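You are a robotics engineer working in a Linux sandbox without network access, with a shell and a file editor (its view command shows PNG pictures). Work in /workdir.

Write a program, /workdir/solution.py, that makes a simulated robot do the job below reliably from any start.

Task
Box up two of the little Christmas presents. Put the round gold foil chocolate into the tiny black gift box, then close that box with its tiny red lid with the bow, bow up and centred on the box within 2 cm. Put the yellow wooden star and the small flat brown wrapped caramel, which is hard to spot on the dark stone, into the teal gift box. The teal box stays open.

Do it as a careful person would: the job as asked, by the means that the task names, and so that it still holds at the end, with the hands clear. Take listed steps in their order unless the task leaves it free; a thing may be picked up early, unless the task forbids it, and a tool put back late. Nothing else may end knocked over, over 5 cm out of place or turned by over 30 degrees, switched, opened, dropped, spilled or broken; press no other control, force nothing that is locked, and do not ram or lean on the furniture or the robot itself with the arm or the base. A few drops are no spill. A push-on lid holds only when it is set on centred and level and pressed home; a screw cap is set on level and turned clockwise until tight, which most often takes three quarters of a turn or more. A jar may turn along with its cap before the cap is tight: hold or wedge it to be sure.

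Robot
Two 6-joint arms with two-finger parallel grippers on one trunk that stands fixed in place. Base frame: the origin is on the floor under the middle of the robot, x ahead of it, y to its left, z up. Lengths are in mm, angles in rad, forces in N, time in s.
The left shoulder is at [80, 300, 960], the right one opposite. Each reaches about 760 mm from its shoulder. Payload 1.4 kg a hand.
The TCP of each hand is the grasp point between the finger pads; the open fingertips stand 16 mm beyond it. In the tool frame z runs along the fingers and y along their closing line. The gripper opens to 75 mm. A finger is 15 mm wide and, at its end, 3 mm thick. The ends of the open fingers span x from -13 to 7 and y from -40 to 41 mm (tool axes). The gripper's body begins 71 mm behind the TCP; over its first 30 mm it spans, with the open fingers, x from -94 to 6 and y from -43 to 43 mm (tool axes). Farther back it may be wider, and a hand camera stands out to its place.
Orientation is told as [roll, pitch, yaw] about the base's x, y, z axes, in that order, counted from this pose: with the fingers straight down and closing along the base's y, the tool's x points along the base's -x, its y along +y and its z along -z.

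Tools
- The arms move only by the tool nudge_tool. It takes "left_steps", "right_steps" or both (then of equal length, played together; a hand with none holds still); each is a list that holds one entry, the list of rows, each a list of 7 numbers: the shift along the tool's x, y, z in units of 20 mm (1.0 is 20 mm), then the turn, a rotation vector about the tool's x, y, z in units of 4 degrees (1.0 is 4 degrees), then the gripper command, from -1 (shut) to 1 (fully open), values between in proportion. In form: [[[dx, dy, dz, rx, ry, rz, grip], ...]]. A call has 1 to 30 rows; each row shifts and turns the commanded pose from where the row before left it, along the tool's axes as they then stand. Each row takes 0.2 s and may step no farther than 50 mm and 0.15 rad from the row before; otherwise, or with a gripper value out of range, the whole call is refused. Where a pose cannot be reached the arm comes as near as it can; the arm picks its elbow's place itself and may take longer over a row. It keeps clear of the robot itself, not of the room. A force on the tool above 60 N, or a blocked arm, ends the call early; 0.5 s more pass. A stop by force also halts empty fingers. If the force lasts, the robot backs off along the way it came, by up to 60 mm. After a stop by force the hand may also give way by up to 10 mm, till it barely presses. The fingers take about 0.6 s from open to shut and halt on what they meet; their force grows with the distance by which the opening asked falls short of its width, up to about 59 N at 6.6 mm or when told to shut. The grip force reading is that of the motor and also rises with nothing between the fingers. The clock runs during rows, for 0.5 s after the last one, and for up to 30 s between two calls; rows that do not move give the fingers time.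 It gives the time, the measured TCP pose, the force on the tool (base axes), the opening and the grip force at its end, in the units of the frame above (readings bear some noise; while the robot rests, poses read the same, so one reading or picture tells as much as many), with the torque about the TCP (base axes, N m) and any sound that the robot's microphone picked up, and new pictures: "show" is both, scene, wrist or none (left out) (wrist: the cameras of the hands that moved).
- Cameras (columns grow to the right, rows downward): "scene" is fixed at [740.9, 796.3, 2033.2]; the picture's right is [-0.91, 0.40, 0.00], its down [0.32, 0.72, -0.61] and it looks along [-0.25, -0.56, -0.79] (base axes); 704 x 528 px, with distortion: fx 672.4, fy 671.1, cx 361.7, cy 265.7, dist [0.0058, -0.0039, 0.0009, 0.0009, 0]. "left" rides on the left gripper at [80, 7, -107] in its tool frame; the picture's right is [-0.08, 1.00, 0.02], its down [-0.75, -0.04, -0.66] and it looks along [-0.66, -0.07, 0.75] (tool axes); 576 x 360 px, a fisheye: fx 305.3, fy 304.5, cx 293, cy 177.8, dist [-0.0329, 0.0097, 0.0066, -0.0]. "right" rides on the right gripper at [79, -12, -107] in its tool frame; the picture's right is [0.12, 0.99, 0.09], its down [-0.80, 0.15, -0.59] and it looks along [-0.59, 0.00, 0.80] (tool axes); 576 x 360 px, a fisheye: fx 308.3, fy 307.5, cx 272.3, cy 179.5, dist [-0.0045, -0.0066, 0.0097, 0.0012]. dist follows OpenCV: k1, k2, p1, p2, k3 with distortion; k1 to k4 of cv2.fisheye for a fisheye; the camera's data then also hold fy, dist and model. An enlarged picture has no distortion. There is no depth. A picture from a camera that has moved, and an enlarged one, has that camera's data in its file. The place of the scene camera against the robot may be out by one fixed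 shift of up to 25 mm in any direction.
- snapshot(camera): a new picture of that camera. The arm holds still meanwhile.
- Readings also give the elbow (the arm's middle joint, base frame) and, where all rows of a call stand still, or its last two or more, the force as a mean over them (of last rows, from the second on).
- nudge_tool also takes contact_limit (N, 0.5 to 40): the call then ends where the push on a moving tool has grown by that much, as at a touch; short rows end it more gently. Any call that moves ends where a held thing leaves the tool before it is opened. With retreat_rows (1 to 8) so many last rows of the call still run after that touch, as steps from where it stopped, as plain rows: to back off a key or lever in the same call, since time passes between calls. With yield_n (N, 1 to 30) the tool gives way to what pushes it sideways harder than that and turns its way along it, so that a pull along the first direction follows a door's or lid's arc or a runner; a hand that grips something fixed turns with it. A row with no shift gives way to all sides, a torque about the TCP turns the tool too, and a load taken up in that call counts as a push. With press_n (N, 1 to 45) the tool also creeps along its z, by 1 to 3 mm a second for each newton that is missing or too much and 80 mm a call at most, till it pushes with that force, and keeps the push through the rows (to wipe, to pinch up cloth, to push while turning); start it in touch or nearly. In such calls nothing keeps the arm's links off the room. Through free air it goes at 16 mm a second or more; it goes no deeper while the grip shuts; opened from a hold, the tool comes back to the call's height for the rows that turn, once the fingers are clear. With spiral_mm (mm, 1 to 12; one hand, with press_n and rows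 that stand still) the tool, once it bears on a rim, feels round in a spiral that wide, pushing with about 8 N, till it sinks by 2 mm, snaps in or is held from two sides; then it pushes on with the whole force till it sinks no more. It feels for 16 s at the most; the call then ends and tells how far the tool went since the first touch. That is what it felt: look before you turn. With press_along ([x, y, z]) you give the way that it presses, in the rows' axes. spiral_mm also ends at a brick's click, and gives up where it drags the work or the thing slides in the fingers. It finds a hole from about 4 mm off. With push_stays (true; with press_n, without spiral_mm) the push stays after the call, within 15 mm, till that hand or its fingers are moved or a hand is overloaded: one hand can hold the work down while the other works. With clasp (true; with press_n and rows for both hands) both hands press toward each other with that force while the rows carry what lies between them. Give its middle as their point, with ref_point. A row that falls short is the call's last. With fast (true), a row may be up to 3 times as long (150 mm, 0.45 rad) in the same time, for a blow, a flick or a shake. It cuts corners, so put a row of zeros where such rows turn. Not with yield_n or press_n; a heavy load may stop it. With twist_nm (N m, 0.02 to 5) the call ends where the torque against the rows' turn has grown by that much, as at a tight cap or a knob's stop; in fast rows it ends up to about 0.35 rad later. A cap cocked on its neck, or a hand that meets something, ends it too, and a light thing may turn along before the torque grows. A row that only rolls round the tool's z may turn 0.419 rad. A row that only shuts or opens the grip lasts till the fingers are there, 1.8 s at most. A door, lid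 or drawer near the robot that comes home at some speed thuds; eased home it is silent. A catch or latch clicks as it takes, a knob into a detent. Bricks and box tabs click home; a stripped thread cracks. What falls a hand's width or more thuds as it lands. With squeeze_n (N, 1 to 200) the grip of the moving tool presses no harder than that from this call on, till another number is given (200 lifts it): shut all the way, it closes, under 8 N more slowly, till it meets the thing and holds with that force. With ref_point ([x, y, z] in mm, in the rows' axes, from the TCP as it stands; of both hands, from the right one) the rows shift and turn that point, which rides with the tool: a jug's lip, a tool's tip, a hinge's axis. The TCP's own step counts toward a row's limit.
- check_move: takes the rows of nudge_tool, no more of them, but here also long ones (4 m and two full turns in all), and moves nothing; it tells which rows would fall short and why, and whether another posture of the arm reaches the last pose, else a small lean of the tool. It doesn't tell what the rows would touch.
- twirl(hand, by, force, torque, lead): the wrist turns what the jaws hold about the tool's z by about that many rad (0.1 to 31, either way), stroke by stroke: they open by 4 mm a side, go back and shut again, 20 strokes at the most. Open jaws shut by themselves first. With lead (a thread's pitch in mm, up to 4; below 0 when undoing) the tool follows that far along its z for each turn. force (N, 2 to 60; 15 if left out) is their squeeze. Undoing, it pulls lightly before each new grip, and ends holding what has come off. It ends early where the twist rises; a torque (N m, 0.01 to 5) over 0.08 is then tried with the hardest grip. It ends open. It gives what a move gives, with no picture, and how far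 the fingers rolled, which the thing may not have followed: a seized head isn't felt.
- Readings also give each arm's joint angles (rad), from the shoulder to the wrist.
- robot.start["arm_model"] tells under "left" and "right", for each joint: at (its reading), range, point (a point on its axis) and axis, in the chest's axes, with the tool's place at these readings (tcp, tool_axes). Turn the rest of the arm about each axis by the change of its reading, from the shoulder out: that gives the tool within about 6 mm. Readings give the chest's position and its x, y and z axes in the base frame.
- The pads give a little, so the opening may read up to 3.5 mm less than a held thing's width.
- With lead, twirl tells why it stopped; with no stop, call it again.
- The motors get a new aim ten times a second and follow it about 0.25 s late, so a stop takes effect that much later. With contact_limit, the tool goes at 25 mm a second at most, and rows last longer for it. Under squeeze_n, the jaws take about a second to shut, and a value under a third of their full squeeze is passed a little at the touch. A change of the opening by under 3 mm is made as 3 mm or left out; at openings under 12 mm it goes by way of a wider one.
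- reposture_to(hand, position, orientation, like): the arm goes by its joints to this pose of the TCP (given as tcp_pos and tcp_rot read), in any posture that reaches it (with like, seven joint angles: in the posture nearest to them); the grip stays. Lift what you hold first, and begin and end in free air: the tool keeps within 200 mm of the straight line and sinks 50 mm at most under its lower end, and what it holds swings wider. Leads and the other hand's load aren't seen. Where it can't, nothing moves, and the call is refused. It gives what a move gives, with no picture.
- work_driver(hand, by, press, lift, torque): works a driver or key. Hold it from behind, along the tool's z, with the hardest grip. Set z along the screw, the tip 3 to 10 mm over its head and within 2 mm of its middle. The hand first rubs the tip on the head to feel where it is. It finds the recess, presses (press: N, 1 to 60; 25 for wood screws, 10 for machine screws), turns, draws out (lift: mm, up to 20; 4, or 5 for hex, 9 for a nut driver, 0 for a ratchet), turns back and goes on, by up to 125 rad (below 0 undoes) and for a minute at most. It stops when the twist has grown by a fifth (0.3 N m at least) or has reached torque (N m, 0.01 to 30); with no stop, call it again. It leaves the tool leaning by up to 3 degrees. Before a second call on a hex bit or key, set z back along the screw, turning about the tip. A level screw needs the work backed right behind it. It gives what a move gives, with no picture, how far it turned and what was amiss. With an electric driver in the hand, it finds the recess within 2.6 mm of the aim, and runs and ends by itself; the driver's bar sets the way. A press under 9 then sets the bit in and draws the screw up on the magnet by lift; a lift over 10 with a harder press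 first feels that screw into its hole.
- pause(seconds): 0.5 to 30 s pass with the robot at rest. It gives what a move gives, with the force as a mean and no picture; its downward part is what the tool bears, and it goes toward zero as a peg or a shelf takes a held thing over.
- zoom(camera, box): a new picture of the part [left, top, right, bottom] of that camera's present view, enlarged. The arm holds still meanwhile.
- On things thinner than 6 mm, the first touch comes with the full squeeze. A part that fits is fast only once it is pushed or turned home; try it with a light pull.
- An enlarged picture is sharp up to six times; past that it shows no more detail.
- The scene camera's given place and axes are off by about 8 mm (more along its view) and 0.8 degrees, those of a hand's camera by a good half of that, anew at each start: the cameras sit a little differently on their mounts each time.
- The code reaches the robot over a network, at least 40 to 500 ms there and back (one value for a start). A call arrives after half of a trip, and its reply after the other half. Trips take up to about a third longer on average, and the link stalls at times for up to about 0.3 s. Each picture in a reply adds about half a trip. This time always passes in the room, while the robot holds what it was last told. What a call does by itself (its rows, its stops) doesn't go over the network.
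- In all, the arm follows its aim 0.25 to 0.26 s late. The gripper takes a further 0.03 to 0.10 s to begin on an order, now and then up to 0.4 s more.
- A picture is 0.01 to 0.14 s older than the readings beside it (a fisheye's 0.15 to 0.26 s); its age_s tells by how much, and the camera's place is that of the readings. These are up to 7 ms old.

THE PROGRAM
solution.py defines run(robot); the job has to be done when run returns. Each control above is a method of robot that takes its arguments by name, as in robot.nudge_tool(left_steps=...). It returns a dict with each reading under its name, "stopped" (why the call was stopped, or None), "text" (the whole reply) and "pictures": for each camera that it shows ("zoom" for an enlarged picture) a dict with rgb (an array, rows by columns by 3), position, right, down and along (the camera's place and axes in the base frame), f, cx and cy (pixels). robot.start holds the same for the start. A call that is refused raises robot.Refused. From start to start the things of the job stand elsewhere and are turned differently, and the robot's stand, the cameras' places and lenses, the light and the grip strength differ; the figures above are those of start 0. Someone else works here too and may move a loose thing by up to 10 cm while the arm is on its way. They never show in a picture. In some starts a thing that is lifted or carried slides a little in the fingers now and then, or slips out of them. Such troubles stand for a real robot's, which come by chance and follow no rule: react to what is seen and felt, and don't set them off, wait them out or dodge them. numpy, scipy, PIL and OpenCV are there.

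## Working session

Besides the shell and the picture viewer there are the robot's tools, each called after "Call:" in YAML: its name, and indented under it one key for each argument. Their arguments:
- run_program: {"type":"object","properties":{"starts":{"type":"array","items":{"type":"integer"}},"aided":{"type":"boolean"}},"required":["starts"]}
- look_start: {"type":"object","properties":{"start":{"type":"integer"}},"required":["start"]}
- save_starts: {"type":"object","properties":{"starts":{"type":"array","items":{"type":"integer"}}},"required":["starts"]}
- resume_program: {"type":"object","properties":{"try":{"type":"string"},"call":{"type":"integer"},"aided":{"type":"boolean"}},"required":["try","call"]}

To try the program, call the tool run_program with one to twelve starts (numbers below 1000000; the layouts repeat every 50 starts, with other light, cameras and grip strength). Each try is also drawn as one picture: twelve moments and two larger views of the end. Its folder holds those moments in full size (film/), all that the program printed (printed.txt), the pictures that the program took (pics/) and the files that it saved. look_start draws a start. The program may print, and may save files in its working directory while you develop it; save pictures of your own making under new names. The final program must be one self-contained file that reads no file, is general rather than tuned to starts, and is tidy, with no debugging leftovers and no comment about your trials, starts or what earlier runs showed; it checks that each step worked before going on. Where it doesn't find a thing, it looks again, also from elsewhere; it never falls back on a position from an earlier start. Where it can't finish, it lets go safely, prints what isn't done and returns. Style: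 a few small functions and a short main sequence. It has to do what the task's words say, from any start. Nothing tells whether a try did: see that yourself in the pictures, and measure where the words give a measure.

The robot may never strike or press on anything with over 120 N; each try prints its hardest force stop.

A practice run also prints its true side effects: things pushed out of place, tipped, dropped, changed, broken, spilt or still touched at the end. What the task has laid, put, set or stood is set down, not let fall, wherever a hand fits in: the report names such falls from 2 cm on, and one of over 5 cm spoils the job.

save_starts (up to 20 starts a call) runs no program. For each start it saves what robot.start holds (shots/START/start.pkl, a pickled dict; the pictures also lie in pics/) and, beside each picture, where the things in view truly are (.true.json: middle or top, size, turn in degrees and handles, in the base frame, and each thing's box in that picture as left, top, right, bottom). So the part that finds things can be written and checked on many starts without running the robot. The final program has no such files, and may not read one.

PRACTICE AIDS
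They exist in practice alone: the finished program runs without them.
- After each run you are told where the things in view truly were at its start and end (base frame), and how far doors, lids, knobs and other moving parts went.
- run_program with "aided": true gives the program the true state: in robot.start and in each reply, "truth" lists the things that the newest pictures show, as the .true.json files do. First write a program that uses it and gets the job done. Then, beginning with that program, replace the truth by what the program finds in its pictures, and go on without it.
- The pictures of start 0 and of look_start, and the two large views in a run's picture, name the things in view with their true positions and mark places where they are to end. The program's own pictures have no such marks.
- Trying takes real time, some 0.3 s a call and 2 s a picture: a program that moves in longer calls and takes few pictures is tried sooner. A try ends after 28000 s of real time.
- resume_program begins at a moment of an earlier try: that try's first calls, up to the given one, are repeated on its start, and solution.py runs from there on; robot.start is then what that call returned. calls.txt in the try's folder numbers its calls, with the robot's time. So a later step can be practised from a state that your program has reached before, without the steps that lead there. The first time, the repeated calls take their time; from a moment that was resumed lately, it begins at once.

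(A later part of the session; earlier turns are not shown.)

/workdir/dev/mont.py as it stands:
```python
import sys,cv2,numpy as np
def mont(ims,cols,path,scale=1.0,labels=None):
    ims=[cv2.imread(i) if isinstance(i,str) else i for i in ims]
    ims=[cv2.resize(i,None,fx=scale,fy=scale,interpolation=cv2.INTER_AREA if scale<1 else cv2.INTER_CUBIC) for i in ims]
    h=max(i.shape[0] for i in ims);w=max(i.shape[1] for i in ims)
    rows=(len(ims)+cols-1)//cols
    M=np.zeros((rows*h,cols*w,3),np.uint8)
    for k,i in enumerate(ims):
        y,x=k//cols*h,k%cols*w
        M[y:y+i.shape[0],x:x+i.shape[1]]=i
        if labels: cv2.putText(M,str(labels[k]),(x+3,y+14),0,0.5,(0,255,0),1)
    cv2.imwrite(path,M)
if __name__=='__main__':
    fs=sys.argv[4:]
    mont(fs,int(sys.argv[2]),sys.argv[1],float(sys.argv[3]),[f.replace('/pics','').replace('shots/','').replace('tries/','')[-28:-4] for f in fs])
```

View /workdir/view/a.png

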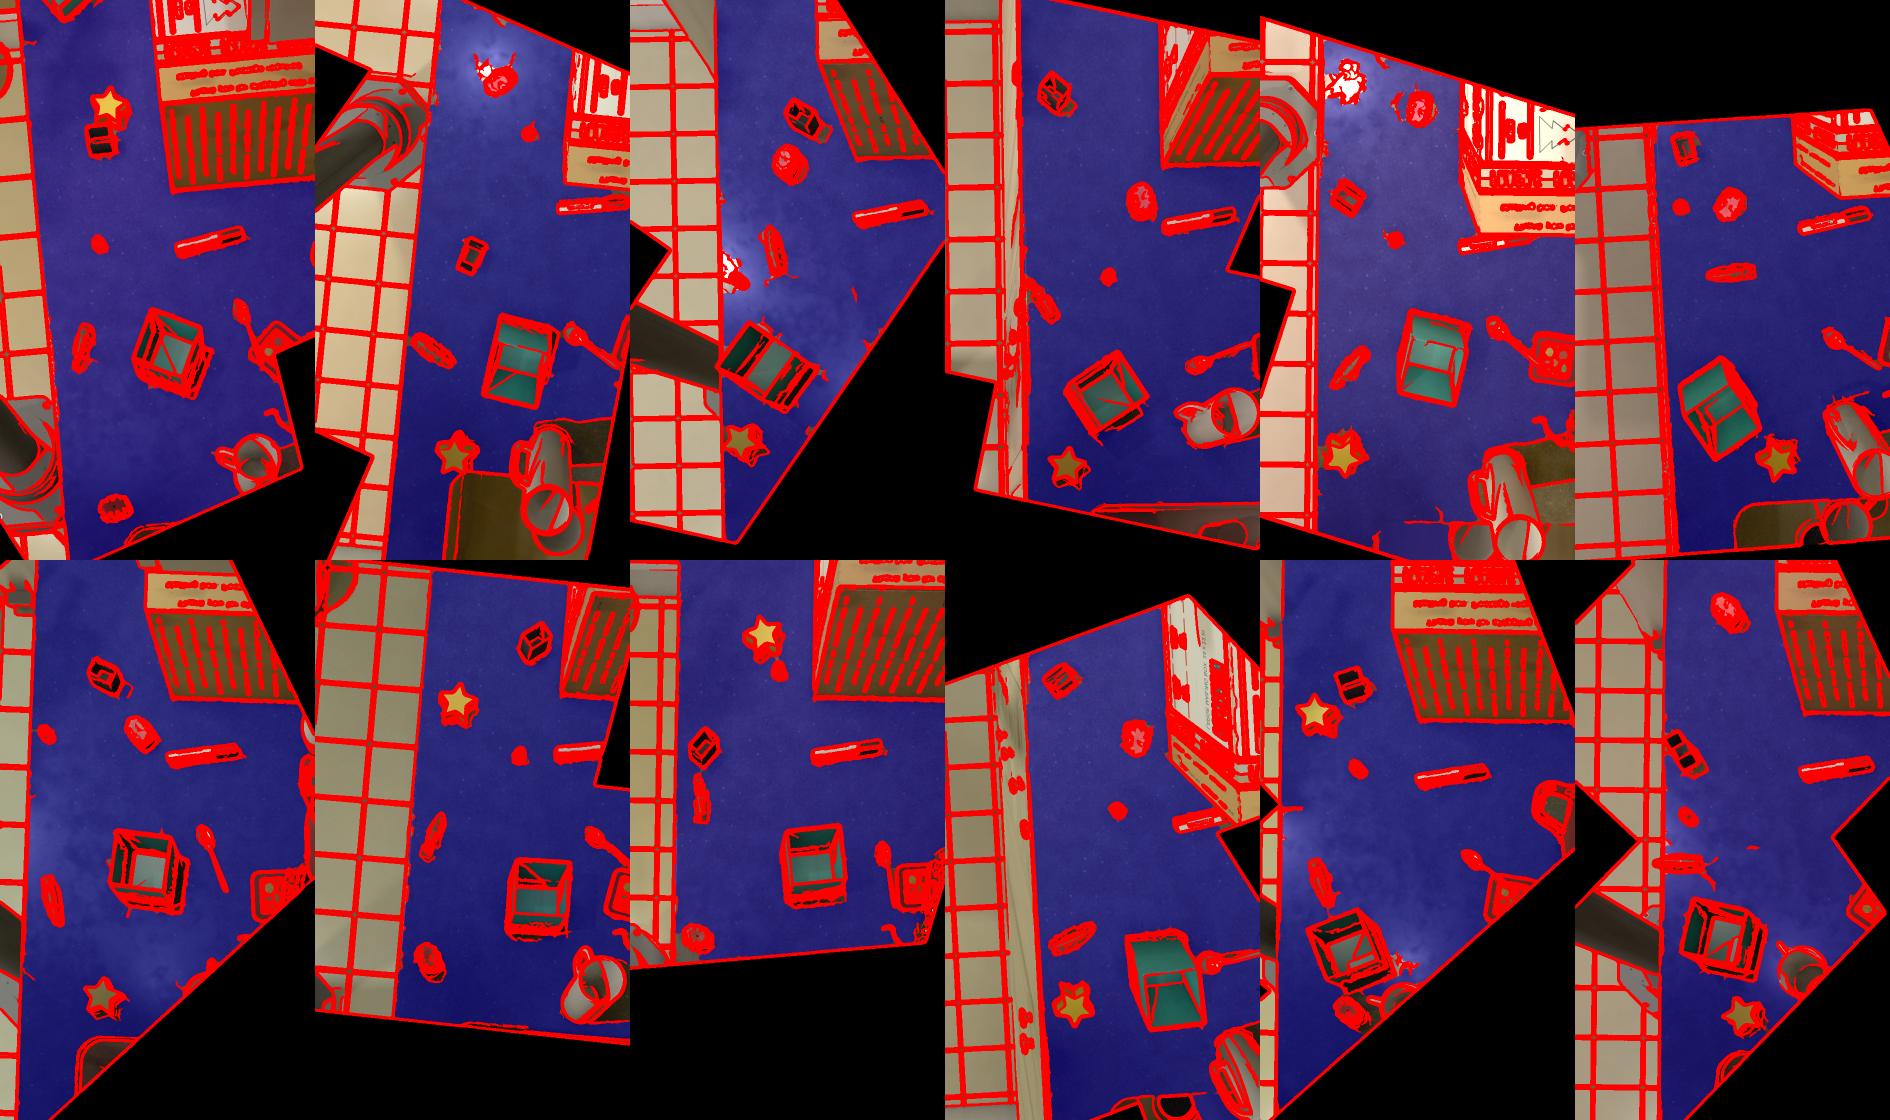

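```bash
cd /workdir && ls -la . dev dev/parts && cat dev/parts/p0_head.py dev/parts/p1_geom.py
```

```text
.:
total 44
drwxr-xr-x  8 agent agent 4096 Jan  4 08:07 .
drwxr-xr-x 22 root  root  4096 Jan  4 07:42 ..
drwxr-xr-x  3 agent agent 4096 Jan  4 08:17 dev
drwxr-xr-x  2 agent agent 4096 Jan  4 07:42 pics
drwxr-xr-x 20 agent agent 4096 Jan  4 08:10 runs
drwxr-xr-x 58 agent agent 4096 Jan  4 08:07 shots
-rw-r--r--  1 agent agent 4293 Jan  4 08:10 solution.py
drwxr-xr-x  3 agent agent 4096 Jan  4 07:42 start0
drwxr-xr-x  2 agent agent 4096 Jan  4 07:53 view

dev:
total 80
drwxr-xr-x 3 agent agent 4096 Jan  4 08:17 .
drwxr-xr-x 8 agent agent 4096 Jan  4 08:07 ..
-rw-r--r-- 1 agent agent 3395 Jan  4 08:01 base.py
-rw-r--r-- 1 agent agent 5748 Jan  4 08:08 cal1.py
-rw-r--r-- 1 agent agent 4327 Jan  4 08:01 collect1.py
-rw-r--r-- 1 agent agent 1025 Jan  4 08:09 feat1.py
-rw-r--r-- 1 agent agent 1149 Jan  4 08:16 find1.py
-rw-r--r-- 1 agent agent  691 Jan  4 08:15 fing1.py
-rw-r--r-- 1 agent agent 1102 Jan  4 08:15 fric.py
-rw-r--r-- 1 agent agent  804 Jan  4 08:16 lib.py
-rw-r--r-- 1 agent agent  436 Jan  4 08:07 maps.py
-rw-r--r-- 1 agent agent  801 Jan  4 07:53 mont.py
drwxr-xr-x 2 agent agent 4096 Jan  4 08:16 parts
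-rw-r--r-- 1 agent agent  931 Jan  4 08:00 reg1.py
-rw-r--r-- 1 agent agent 3417 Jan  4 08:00 reg2.py
-rw-r--r-- 1 agent agent 1217 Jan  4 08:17 stone1.py
-rw-r--r-- 1 agent agent  881 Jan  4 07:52 tab.py
-rw-r--r-- 1 agent agent 1021 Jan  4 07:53 truth.py

dev/parts:
total 28
drwxr-xr-x 2 agent agent 4096 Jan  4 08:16 .
drwxr-xr-x 3 agent agent 4096 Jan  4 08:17 ..
-rw-r--r-- 1 agent agent  488 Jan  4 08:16 p0_head.py
-rw-r--r-- 1 agent agent 2969 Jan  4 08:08 p1_geom.py
-rw-r--r-- 1 agent agent 2188 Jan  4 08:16 p2_shapes.py
-rw-r--r-- 1 agent agent 6781 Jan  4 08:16 p3_vision.py
"""Box up the presents."""
from dataclasses import dataclass, replace

import cv2
import numpy as np
from numpy.linalg import inv, norm
from scipy import ndimage
from scipy.optimize import least_squares, minimize
from scipy.spatial.transform import Rotation

SHOULDER_OUT, UPPER_ARM, FOREARM, WRIST = 20.0, 264.0, 252.2, 74.0
WRIST_TO_TCP = np.array([44.0, 0.0, 166.3])
COUNTER_HEIGHT = 910.0
MAP_CORNER, MAP_SIZE = np.array([280.0, -660.0]), np.array([630.0, 1320.0])
GRAIN_CELL = 0.7


# ---------------------------------------------------------------- geometry

def pose(position=(0, 0, 0), axes=np.eye(3)):
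    """A 4 x 4 pose, or a stack of them."""
    position, axes = np.asarray(position, float), np.asarray(axes)
    out = np.zeros(np.broadcast_shapes(position.shape[:-1], axes.shape[:-2]) + (4, 4))
    out[..., :3, :3], out[..., :3, 3], out[..., 3, 3] = axes, position, 1
    return out


def turn(axis, angle):
    """The pose turned by an angle, or by each of many, about "x", "y" or "z"."""
    angle = np.asarray(angle, float)
    axes = Rotation.from_euler(axis, angle.reshape(-1, 1)).as_matrix()
    return pose(axes=axes.reshape(angle.shape + (3, 3)))


def upright(x, y, yaw, z=0.0):
    return pose(np.stack(np.broadcast_arrays(x, y, z), -1)) @ turn("z", yaw)


def raised(place, height):
    return pose((0, 0, height)) @ place


def heading(place):
    return np.arctan2(place[..., 1, 0], place[..., 0, 0])


def carry(place, points):
    """Points given in a pose's frame, or in each of many, as seen from outside."""
    return np.asarray(points, float) @ np.swapaxes(place[..., :3, :3], -1, -2) + place[..., None, :3, 3]


def shifted(place, step):
    """The pose moved by a shift and a rotation vector, both in outer axes."""
    return pose(place[:3, 3] + step[:3], Rotation.from_rotvec(step[3:]).as_matrix() @ place[:3, :3])


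def step_between(start, end):
    twist = Rotation.from_matrix(end[:3, :3] @ start[:3, :3].T).as_rotvec()
    return np.r_[end[:3, 3] - start[:3, 3], twist]


def grid(*values):
    return np.stack(np.meshgrid(*values, indexing="ij"), -1).reshape(-1, len(values))


def tool_pose(joints):
    """Forward kinematics, from the point of the first axis at shoulder height."""
    swing, shoulder, elbow, pitch, side, roll = joints
    return (turn("z", swing) @ pose((SHOULDER_OUT, 0, 0)) @ turn("y", shoulder) @ pose((0, 0, UPPER_ARM))
            @ turn("y", elbow) @ pose((0, 0, FOREARM)) @ turn("y", pitch) @ pose((0, 0, WRIST))
            @ turn("x", -side) @ turn("z", roll) @ pose(WRIST_TO_TCP))


def joint_angles(tool):
    """Inverse of tool_pose for one or many poses; out of reach, the elbow is 0."""
    wrist = tool[..., :3, 3] - tool[..., :3, :3] @ WRIST_TO_TCP
    swing = np.arctan2(wrist[..., 1], wrist[..., 0])
    axes = (turn("z", -swing) @ tool)[..., :3, :3]
    slope = np.pi - np.arctan2(axes[..., 0, 2], -axes[..., 2, 2])
    out = np.hypot(wrist[..., 0], wrist[..., 1]) - SHOULDER_OUT - WRIST * np.sin(slope)
    up = wrist[..., 2] - WRIST * np.cos(slope)
    elbow = np.arccos(np.clip((out**2 + up**2 - UPPER_ARM**2 - FOREARM**2) / (2 * UPPER_ARM * FOREARM), -1, 1))
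    shoulder = np.arctan2(out, up) - np.arctan2(FOREARM * np.sin(elbow), UPPER_ARM + FOREARM * np.cos(elbow))
    side = np.arcsin(np.clip(axes[..., 1, 2], -1, 1))
    roll = np.arctan2(axes[..., 1, 0], axes[..., 1, 1])
    return np.stack([swing, shoulder, elbow, slope - shoulder - elbow, side, roll], -1)
```

```bash
cd /workdir && cat dev/parts/p2_shapes.py dev/parts/p3_vision.py dev/lib.py
```

```text
# ---------------------------------------------------------------- shapes

@dataclass(eq=False)
class Shape:
    """A thing as convex parts, with its origin under its middle."""
    name: str
    parts: list
    tint: tuple            # weights on log red, green and blue that make it stand out from its ground
    period: float = 0.0    # the least turn that leaves it looking the same

    @property
    def corners(self):
        return np.vstack(self.parts)

    @property
    def radius(self):
        return norm(self.corners[:, :2], axis=1).max()

    @property
    def size(self):
        return np.ptp(self.corners, axis=0)


def block(length, width, foot, top):
    return grid([-length / 2, length / 2], [-width / 2, width / 2], [foot, top])


def ring(along, across, height, count=16):
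    angle = np.arange(count) * 2 * np.pi / count
    return np.c_[along * np.cos(angle), across * np.sin(angle), np.full(count, height)]


def repeated(part, count):
    return list(carry(turn("z", np.arange(count) * 2 * np.pi / count), part))


def finger_parts(gap, sections=4):
    """Both fingers in the tool frame, section by section from the tips."""
    cuts = [grid([back, 6.5], [gap / 2 + inner, gap / 2 + outer], [z]) for z, back, inner, outer in FINGER_CUTS]
    return [np.vstack(cuts[i:i + 2]) * (1, side, 1) for i in range(sections) for side in (1, -1)]


FINGER_CUTS = [(16, -5, 0, 2.6), (-10, -30, 1.0, 9.0), (-33, -52, 2, 20), (-54, -94, 3, 30), (-75, -94, 3, 30)]
STAR_POINT = [(x, y, z) for x, y in ((0, 0), (15.3, -11.1), (38, 0), (15.3, 11.1)) for z in (0, 16)]
CHOCOLATE = Shape("chocolate", [np.vstack([ring(r, r, z) for r, z in ((9, 0), (11.5, 4), (11.5, 9), (9, 14), (4, 17.5))])], (3, 5, -8), 0.1)
BLACK_BOX = Shape("black box", [block(48, 34, 0, 27)], (-4, -4, 5), np.pi)
LID = Shape("lid", [np.vstack([ring(28, 21, 9), ring(26, 19.5, 15), ring(18, 13.5, 19.5)])], (5, -5, 0), np.pi)
STAR = Shape("star", repeated(STAR_POINT, 5), (3, 3, -5), 0.4 * np.pi)
CARAMEL = Shape("caramel", [np.vstack([block(88, 15, 4, 8), block(40, 26, 2, 10), block(55, 10, 2, 17)])], (10, 2, -14), np.pi)
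TEAL_BOX = Shape("teal box", [block(101, 101, 0, 62)], (-4, 3, 1), np.pi / 2)


# ---------------------------------------------------------------- pictures

@dataclass
class View:
    """A picture without distortion. Wholly black pixels count as unseen."""
    rgb: np.ndarray
    lens: np.ndarray
    place: np.ndarray

    @classmethod
    def of(cls, picture):
        lens = np.array([[picture["f"], 0, picture["cx"]], [0, picture["f"], picture["cy"]], [0, 0, 1]])
        axes = Rotation.from_matrix(np.c_[picture["right"], picture["down"], picture["along"]]).as_matrix()
        return cls(np.maximum(picture["rgb"], 1).astype(np.uint8), lens, pose(picture["position"], axes))

    def project(self, points):
        ahead = (np.asarray(points) - self.place[:3, 3]) @ self.place[:3, :3] @ self.lens.T
        return ahead[..., :2] / np.maximum(ahead[..., 2:], 1)

    def ground(self, pixels):
        rays = np.c_[pixels, np.ones(len(pixels))] @ inv(self.lens).T @ self.place[:3, :3].T
        return self.place[:3, 3] - rays * (self.place[2, 3] / rays[:, 2:])

    def sees(self, points):
        return sample(self.rgb, self.project(points)[:, None], 0)[:, 0].all(-1)

    def from_above(self, corner, size, cell):
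        """The picture laid out on the counter, with x along rows and y down columns."""
        to_pixel = self.lens @ inv(self.place)[:3] @ [[cell, 0, corner[0]], [0, cell, corner[1]], [0, 0, 0], [0, 0, 1]]
        columns, rows = np.round(np.asarray(size) / cell).astype(int)
        plan = cv2.warpPerspective(self.rgb, to_pixel, (columns, rows), flags=cv2.INTER_LINEAR | cv2.WARP_INVERSE_MAP)
        plan[to_pixel[2, 0] * np.arange(columns) + to_pixel[2, 1] * np.arange(rows)[:, None] < -to_pixel[2, 2]] = 0
        return plan

    def around(self, point, radius, cell):
        """A small square view centred on a point, where a pixel spans `cell` mm."""
        ray = (point - self.place[:3, 3]) @ self.place[:3, :3]
        axes = Rotation.from_euler("YX", [np.arctan2(ray[0], ray[2]), -np.arcsin(ray[1] / norm(ray))]).as_matrix()
        size = int(2 * radius / cell)
        lens = np.array([[norm(ray) / cell, 0, size / 2], [0, norm(ray) / cell, size / 2], [0, 0, 1]])
        fine = int(np.clip(np.ceil(self.lens[0, 0] / lens[0, 0]), 1, 4))
        shrink = np.array([[1, 0, (1 - fine) / 2], [0, 1, (1 - fine) / 2], [0, 0, fine]])
        rgb = cv2.warpPerspective(self.rgb, self.lens @ axes @ inv(lens) @ shrink, (size * fine,) * 2,
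                                  flags=cv2.INTER_LINEAR | cv2.WARP_INVERSE_MAP).astype(np.float32)
        rgb[rgb == 0] = np.nan
        return View(cv2.resize(rgb, (size, size), interpolation=cv2.INTER_AREA), lens, self.place @ pose(axes=axes))

    def silhouette(self, parts, place):
        mask = np.zeros(self.rgb.shape[:2], np.uint8)
        for part in parts:
            corners = np.clip(self.project(carry(place, part)), -8000, 8000)
            cv2.fillConvexPoly(mask, cv2.convexHull(np.round(corners * 16).astype(np.int32)), 1, shift=4)
        return mask

    def without(self, parts, place, margin=7):
        """The view with something that stands in the way blacked out."""
        hidden = cv2.dilate(self.silhouette(parts, place), np.ones((margin, margin)))
        return replace(self, rgb=self.rgb * (1 - hidden[..., None]))


def sample(image, pixels, outside=np.nan):
    return cv2.remap(image, pixels.astype(np.float32), None, cv2.INTER_LINEAR, borderValue=outside)


class Contrast:
    """Scores how well a shape's outline parts its own tint from the ground, near one place of a view."""

    def __init__(self, view, shape, place, leeway, reach):
        self.shape, cell = shape, reach / 2
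        middle = carry(place, shape.corners).mean(0)
        self.view = view.around(middle, 1.15 * norm(shape.size) / 2 + leeway + 3 * reach, cell)
        self.tint = cv2.GaussianBlur(np.log(self.view.rgb + 5) @ np.float32(shape.tint), (5, 5), 1.1)

    def outline(self, place, count):
        contours, _ = cv2.findContours(self.view.silhouette(self.shape.parts, place), cv2.RETR_EXTERNAL, cv2.CHAIN_APPROX_NONE)
        contours = [c[:, 0] for c in contours] or [np.zeros((1, 2))]
        points = np.vstack(contours)
        along = np.vstack([np.roll(c, -3, 0) - np.roll(c, 3, 0) for c in contours])
        inward = along[:, ::-1] * (1, -1) / (norm(along, axis=1, keepdims=True) + 1e-6)
        every = max(1, len(points) // count)
        return points[::every], inward[::every]

    def score(self, place, shifts=np.zeros((1, 2)), count=1000):
        """From 0 (nothing there) toward 1, for each shift of the outline in pixels."""
        points, inward = self.outline(place, count)
        points = points + shifts[:, None]
        rise = sample(self.tint, points + 2 * inward) - sample(self.tint, points - 2 * inward)
        seen = np.isfinite(rise).sum(1)
        return np.nansum(rise / (1 + abs(rise)), 1) / np.maximum(seen, 0.6 * len(inward))


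def fit(views, shape, place, free, reaches=(3.0, 1.2, 0.5)):
    """Refine a pose along the free ones of its six axes. Returns it with its score."""
    unit = np.r_[1, 1, 1, np.full(3, 2 / norm(shape.size))]
    ways = np.diag(unit)[list(free)]
    for reach in reaches:
        judges = [Contrast(view, shape, place, 3 * reach, reach) for view in views]
        simplex = np.vstack([np.zeros(len(ways)), reach * np.eye(len(ways))])
        best = minimize(lambda x: -np.mean([judge.score(shifted(place, x @ ways)) for judge in judges]), simplex[0],
                        method="Nelder-Mead", options=dict(initial_simplex=simplex, xatol=0.1 * reach, fatol=0.01))
        place = shifted(place, best.x @ ways)
    return place, np.mean([Contrast(view, shape, place, 0, 1.5).score(place) for view in views])


def search(view, shape, spots, keep=5):
    """The best places and scores for a shape standing at any of the spots (x, y), best first."""
    tile = 0.1 * norm(view.place[:3, 3] - np.r_[spots.mean(0), 0])
    tiles = np.floor((spots - spots.min(0)) / tile) @ (1, 1000)
    yaws = np.linspace(0, shape.period, int(np.ceil(shape.period * shape.radius / 6)), endpoint=False)
    rough = []
    for key in np.unique(tiles):
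        group = np.c_[spots[tiles == key], np.full(np.sum(tiles == key), shape.size[2] / 2)]
        middle = group.mean(0)
        judge = Contrast(view, shape, upright(*middle[:2], 0), tile, 3.0)
        shifts = judge.view.project(group) - judge.view.project(middle)
        scores = np.array([judge.score(upright(*middle[:2], yaw), shifts, 30) for yaw in yaws])
        yaw, spot = np.unravel_index(scores.argmax(), scores.shape)
        rough.append((upright(*group[spot, :2], yaws[yaw]), scores.max()))
    rough.sort(key=lambda found: -found[1])
    return sorted((fit([view], shape, place, (0, 1, 5)) for place, _ in rough[:keep]), key=lambda found: -found[1])


import glob,pickle,sys,time,os
for _f in sorted(glob.glob('/workdir/dev/parts/p*.py')): exec(compile(open(_f).read(),_f,'exec'))
from mont import mont
np.set_printoptions(suppress=True,precision=1,linewidth=170)
NAMES={'foil chocolate':CHOCOLATE,'small gift box':BLACK_BOX,'lid with a bow':LID,'wooden star':STAR,'wrapped caramel':CARAMEL,'gift box':TEAL_BOX}
def gam(a): return np.ascontiguousarray((255*(np.nan_to_num(a[...,::-1])/255.)**0.6).astype(np.uint8))
def show(view,shape,place,radius=None,px=200):
    radius=radius or norm(shape.size)*0.6
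    v=view.around(carry(place,shape.corners).mean(0),radius,2*radius/px); im=gam(v.rgb)
    c,_=cv2.findContours(v.silhouette(shape.parts,place),cv2.RETR_EXTERNAL,cv2.CHAIN_APPROX_NONE)
    for k in c: im[k[::3,0,1],k[::3,0,0]]=(0,255,0)
    return im
```

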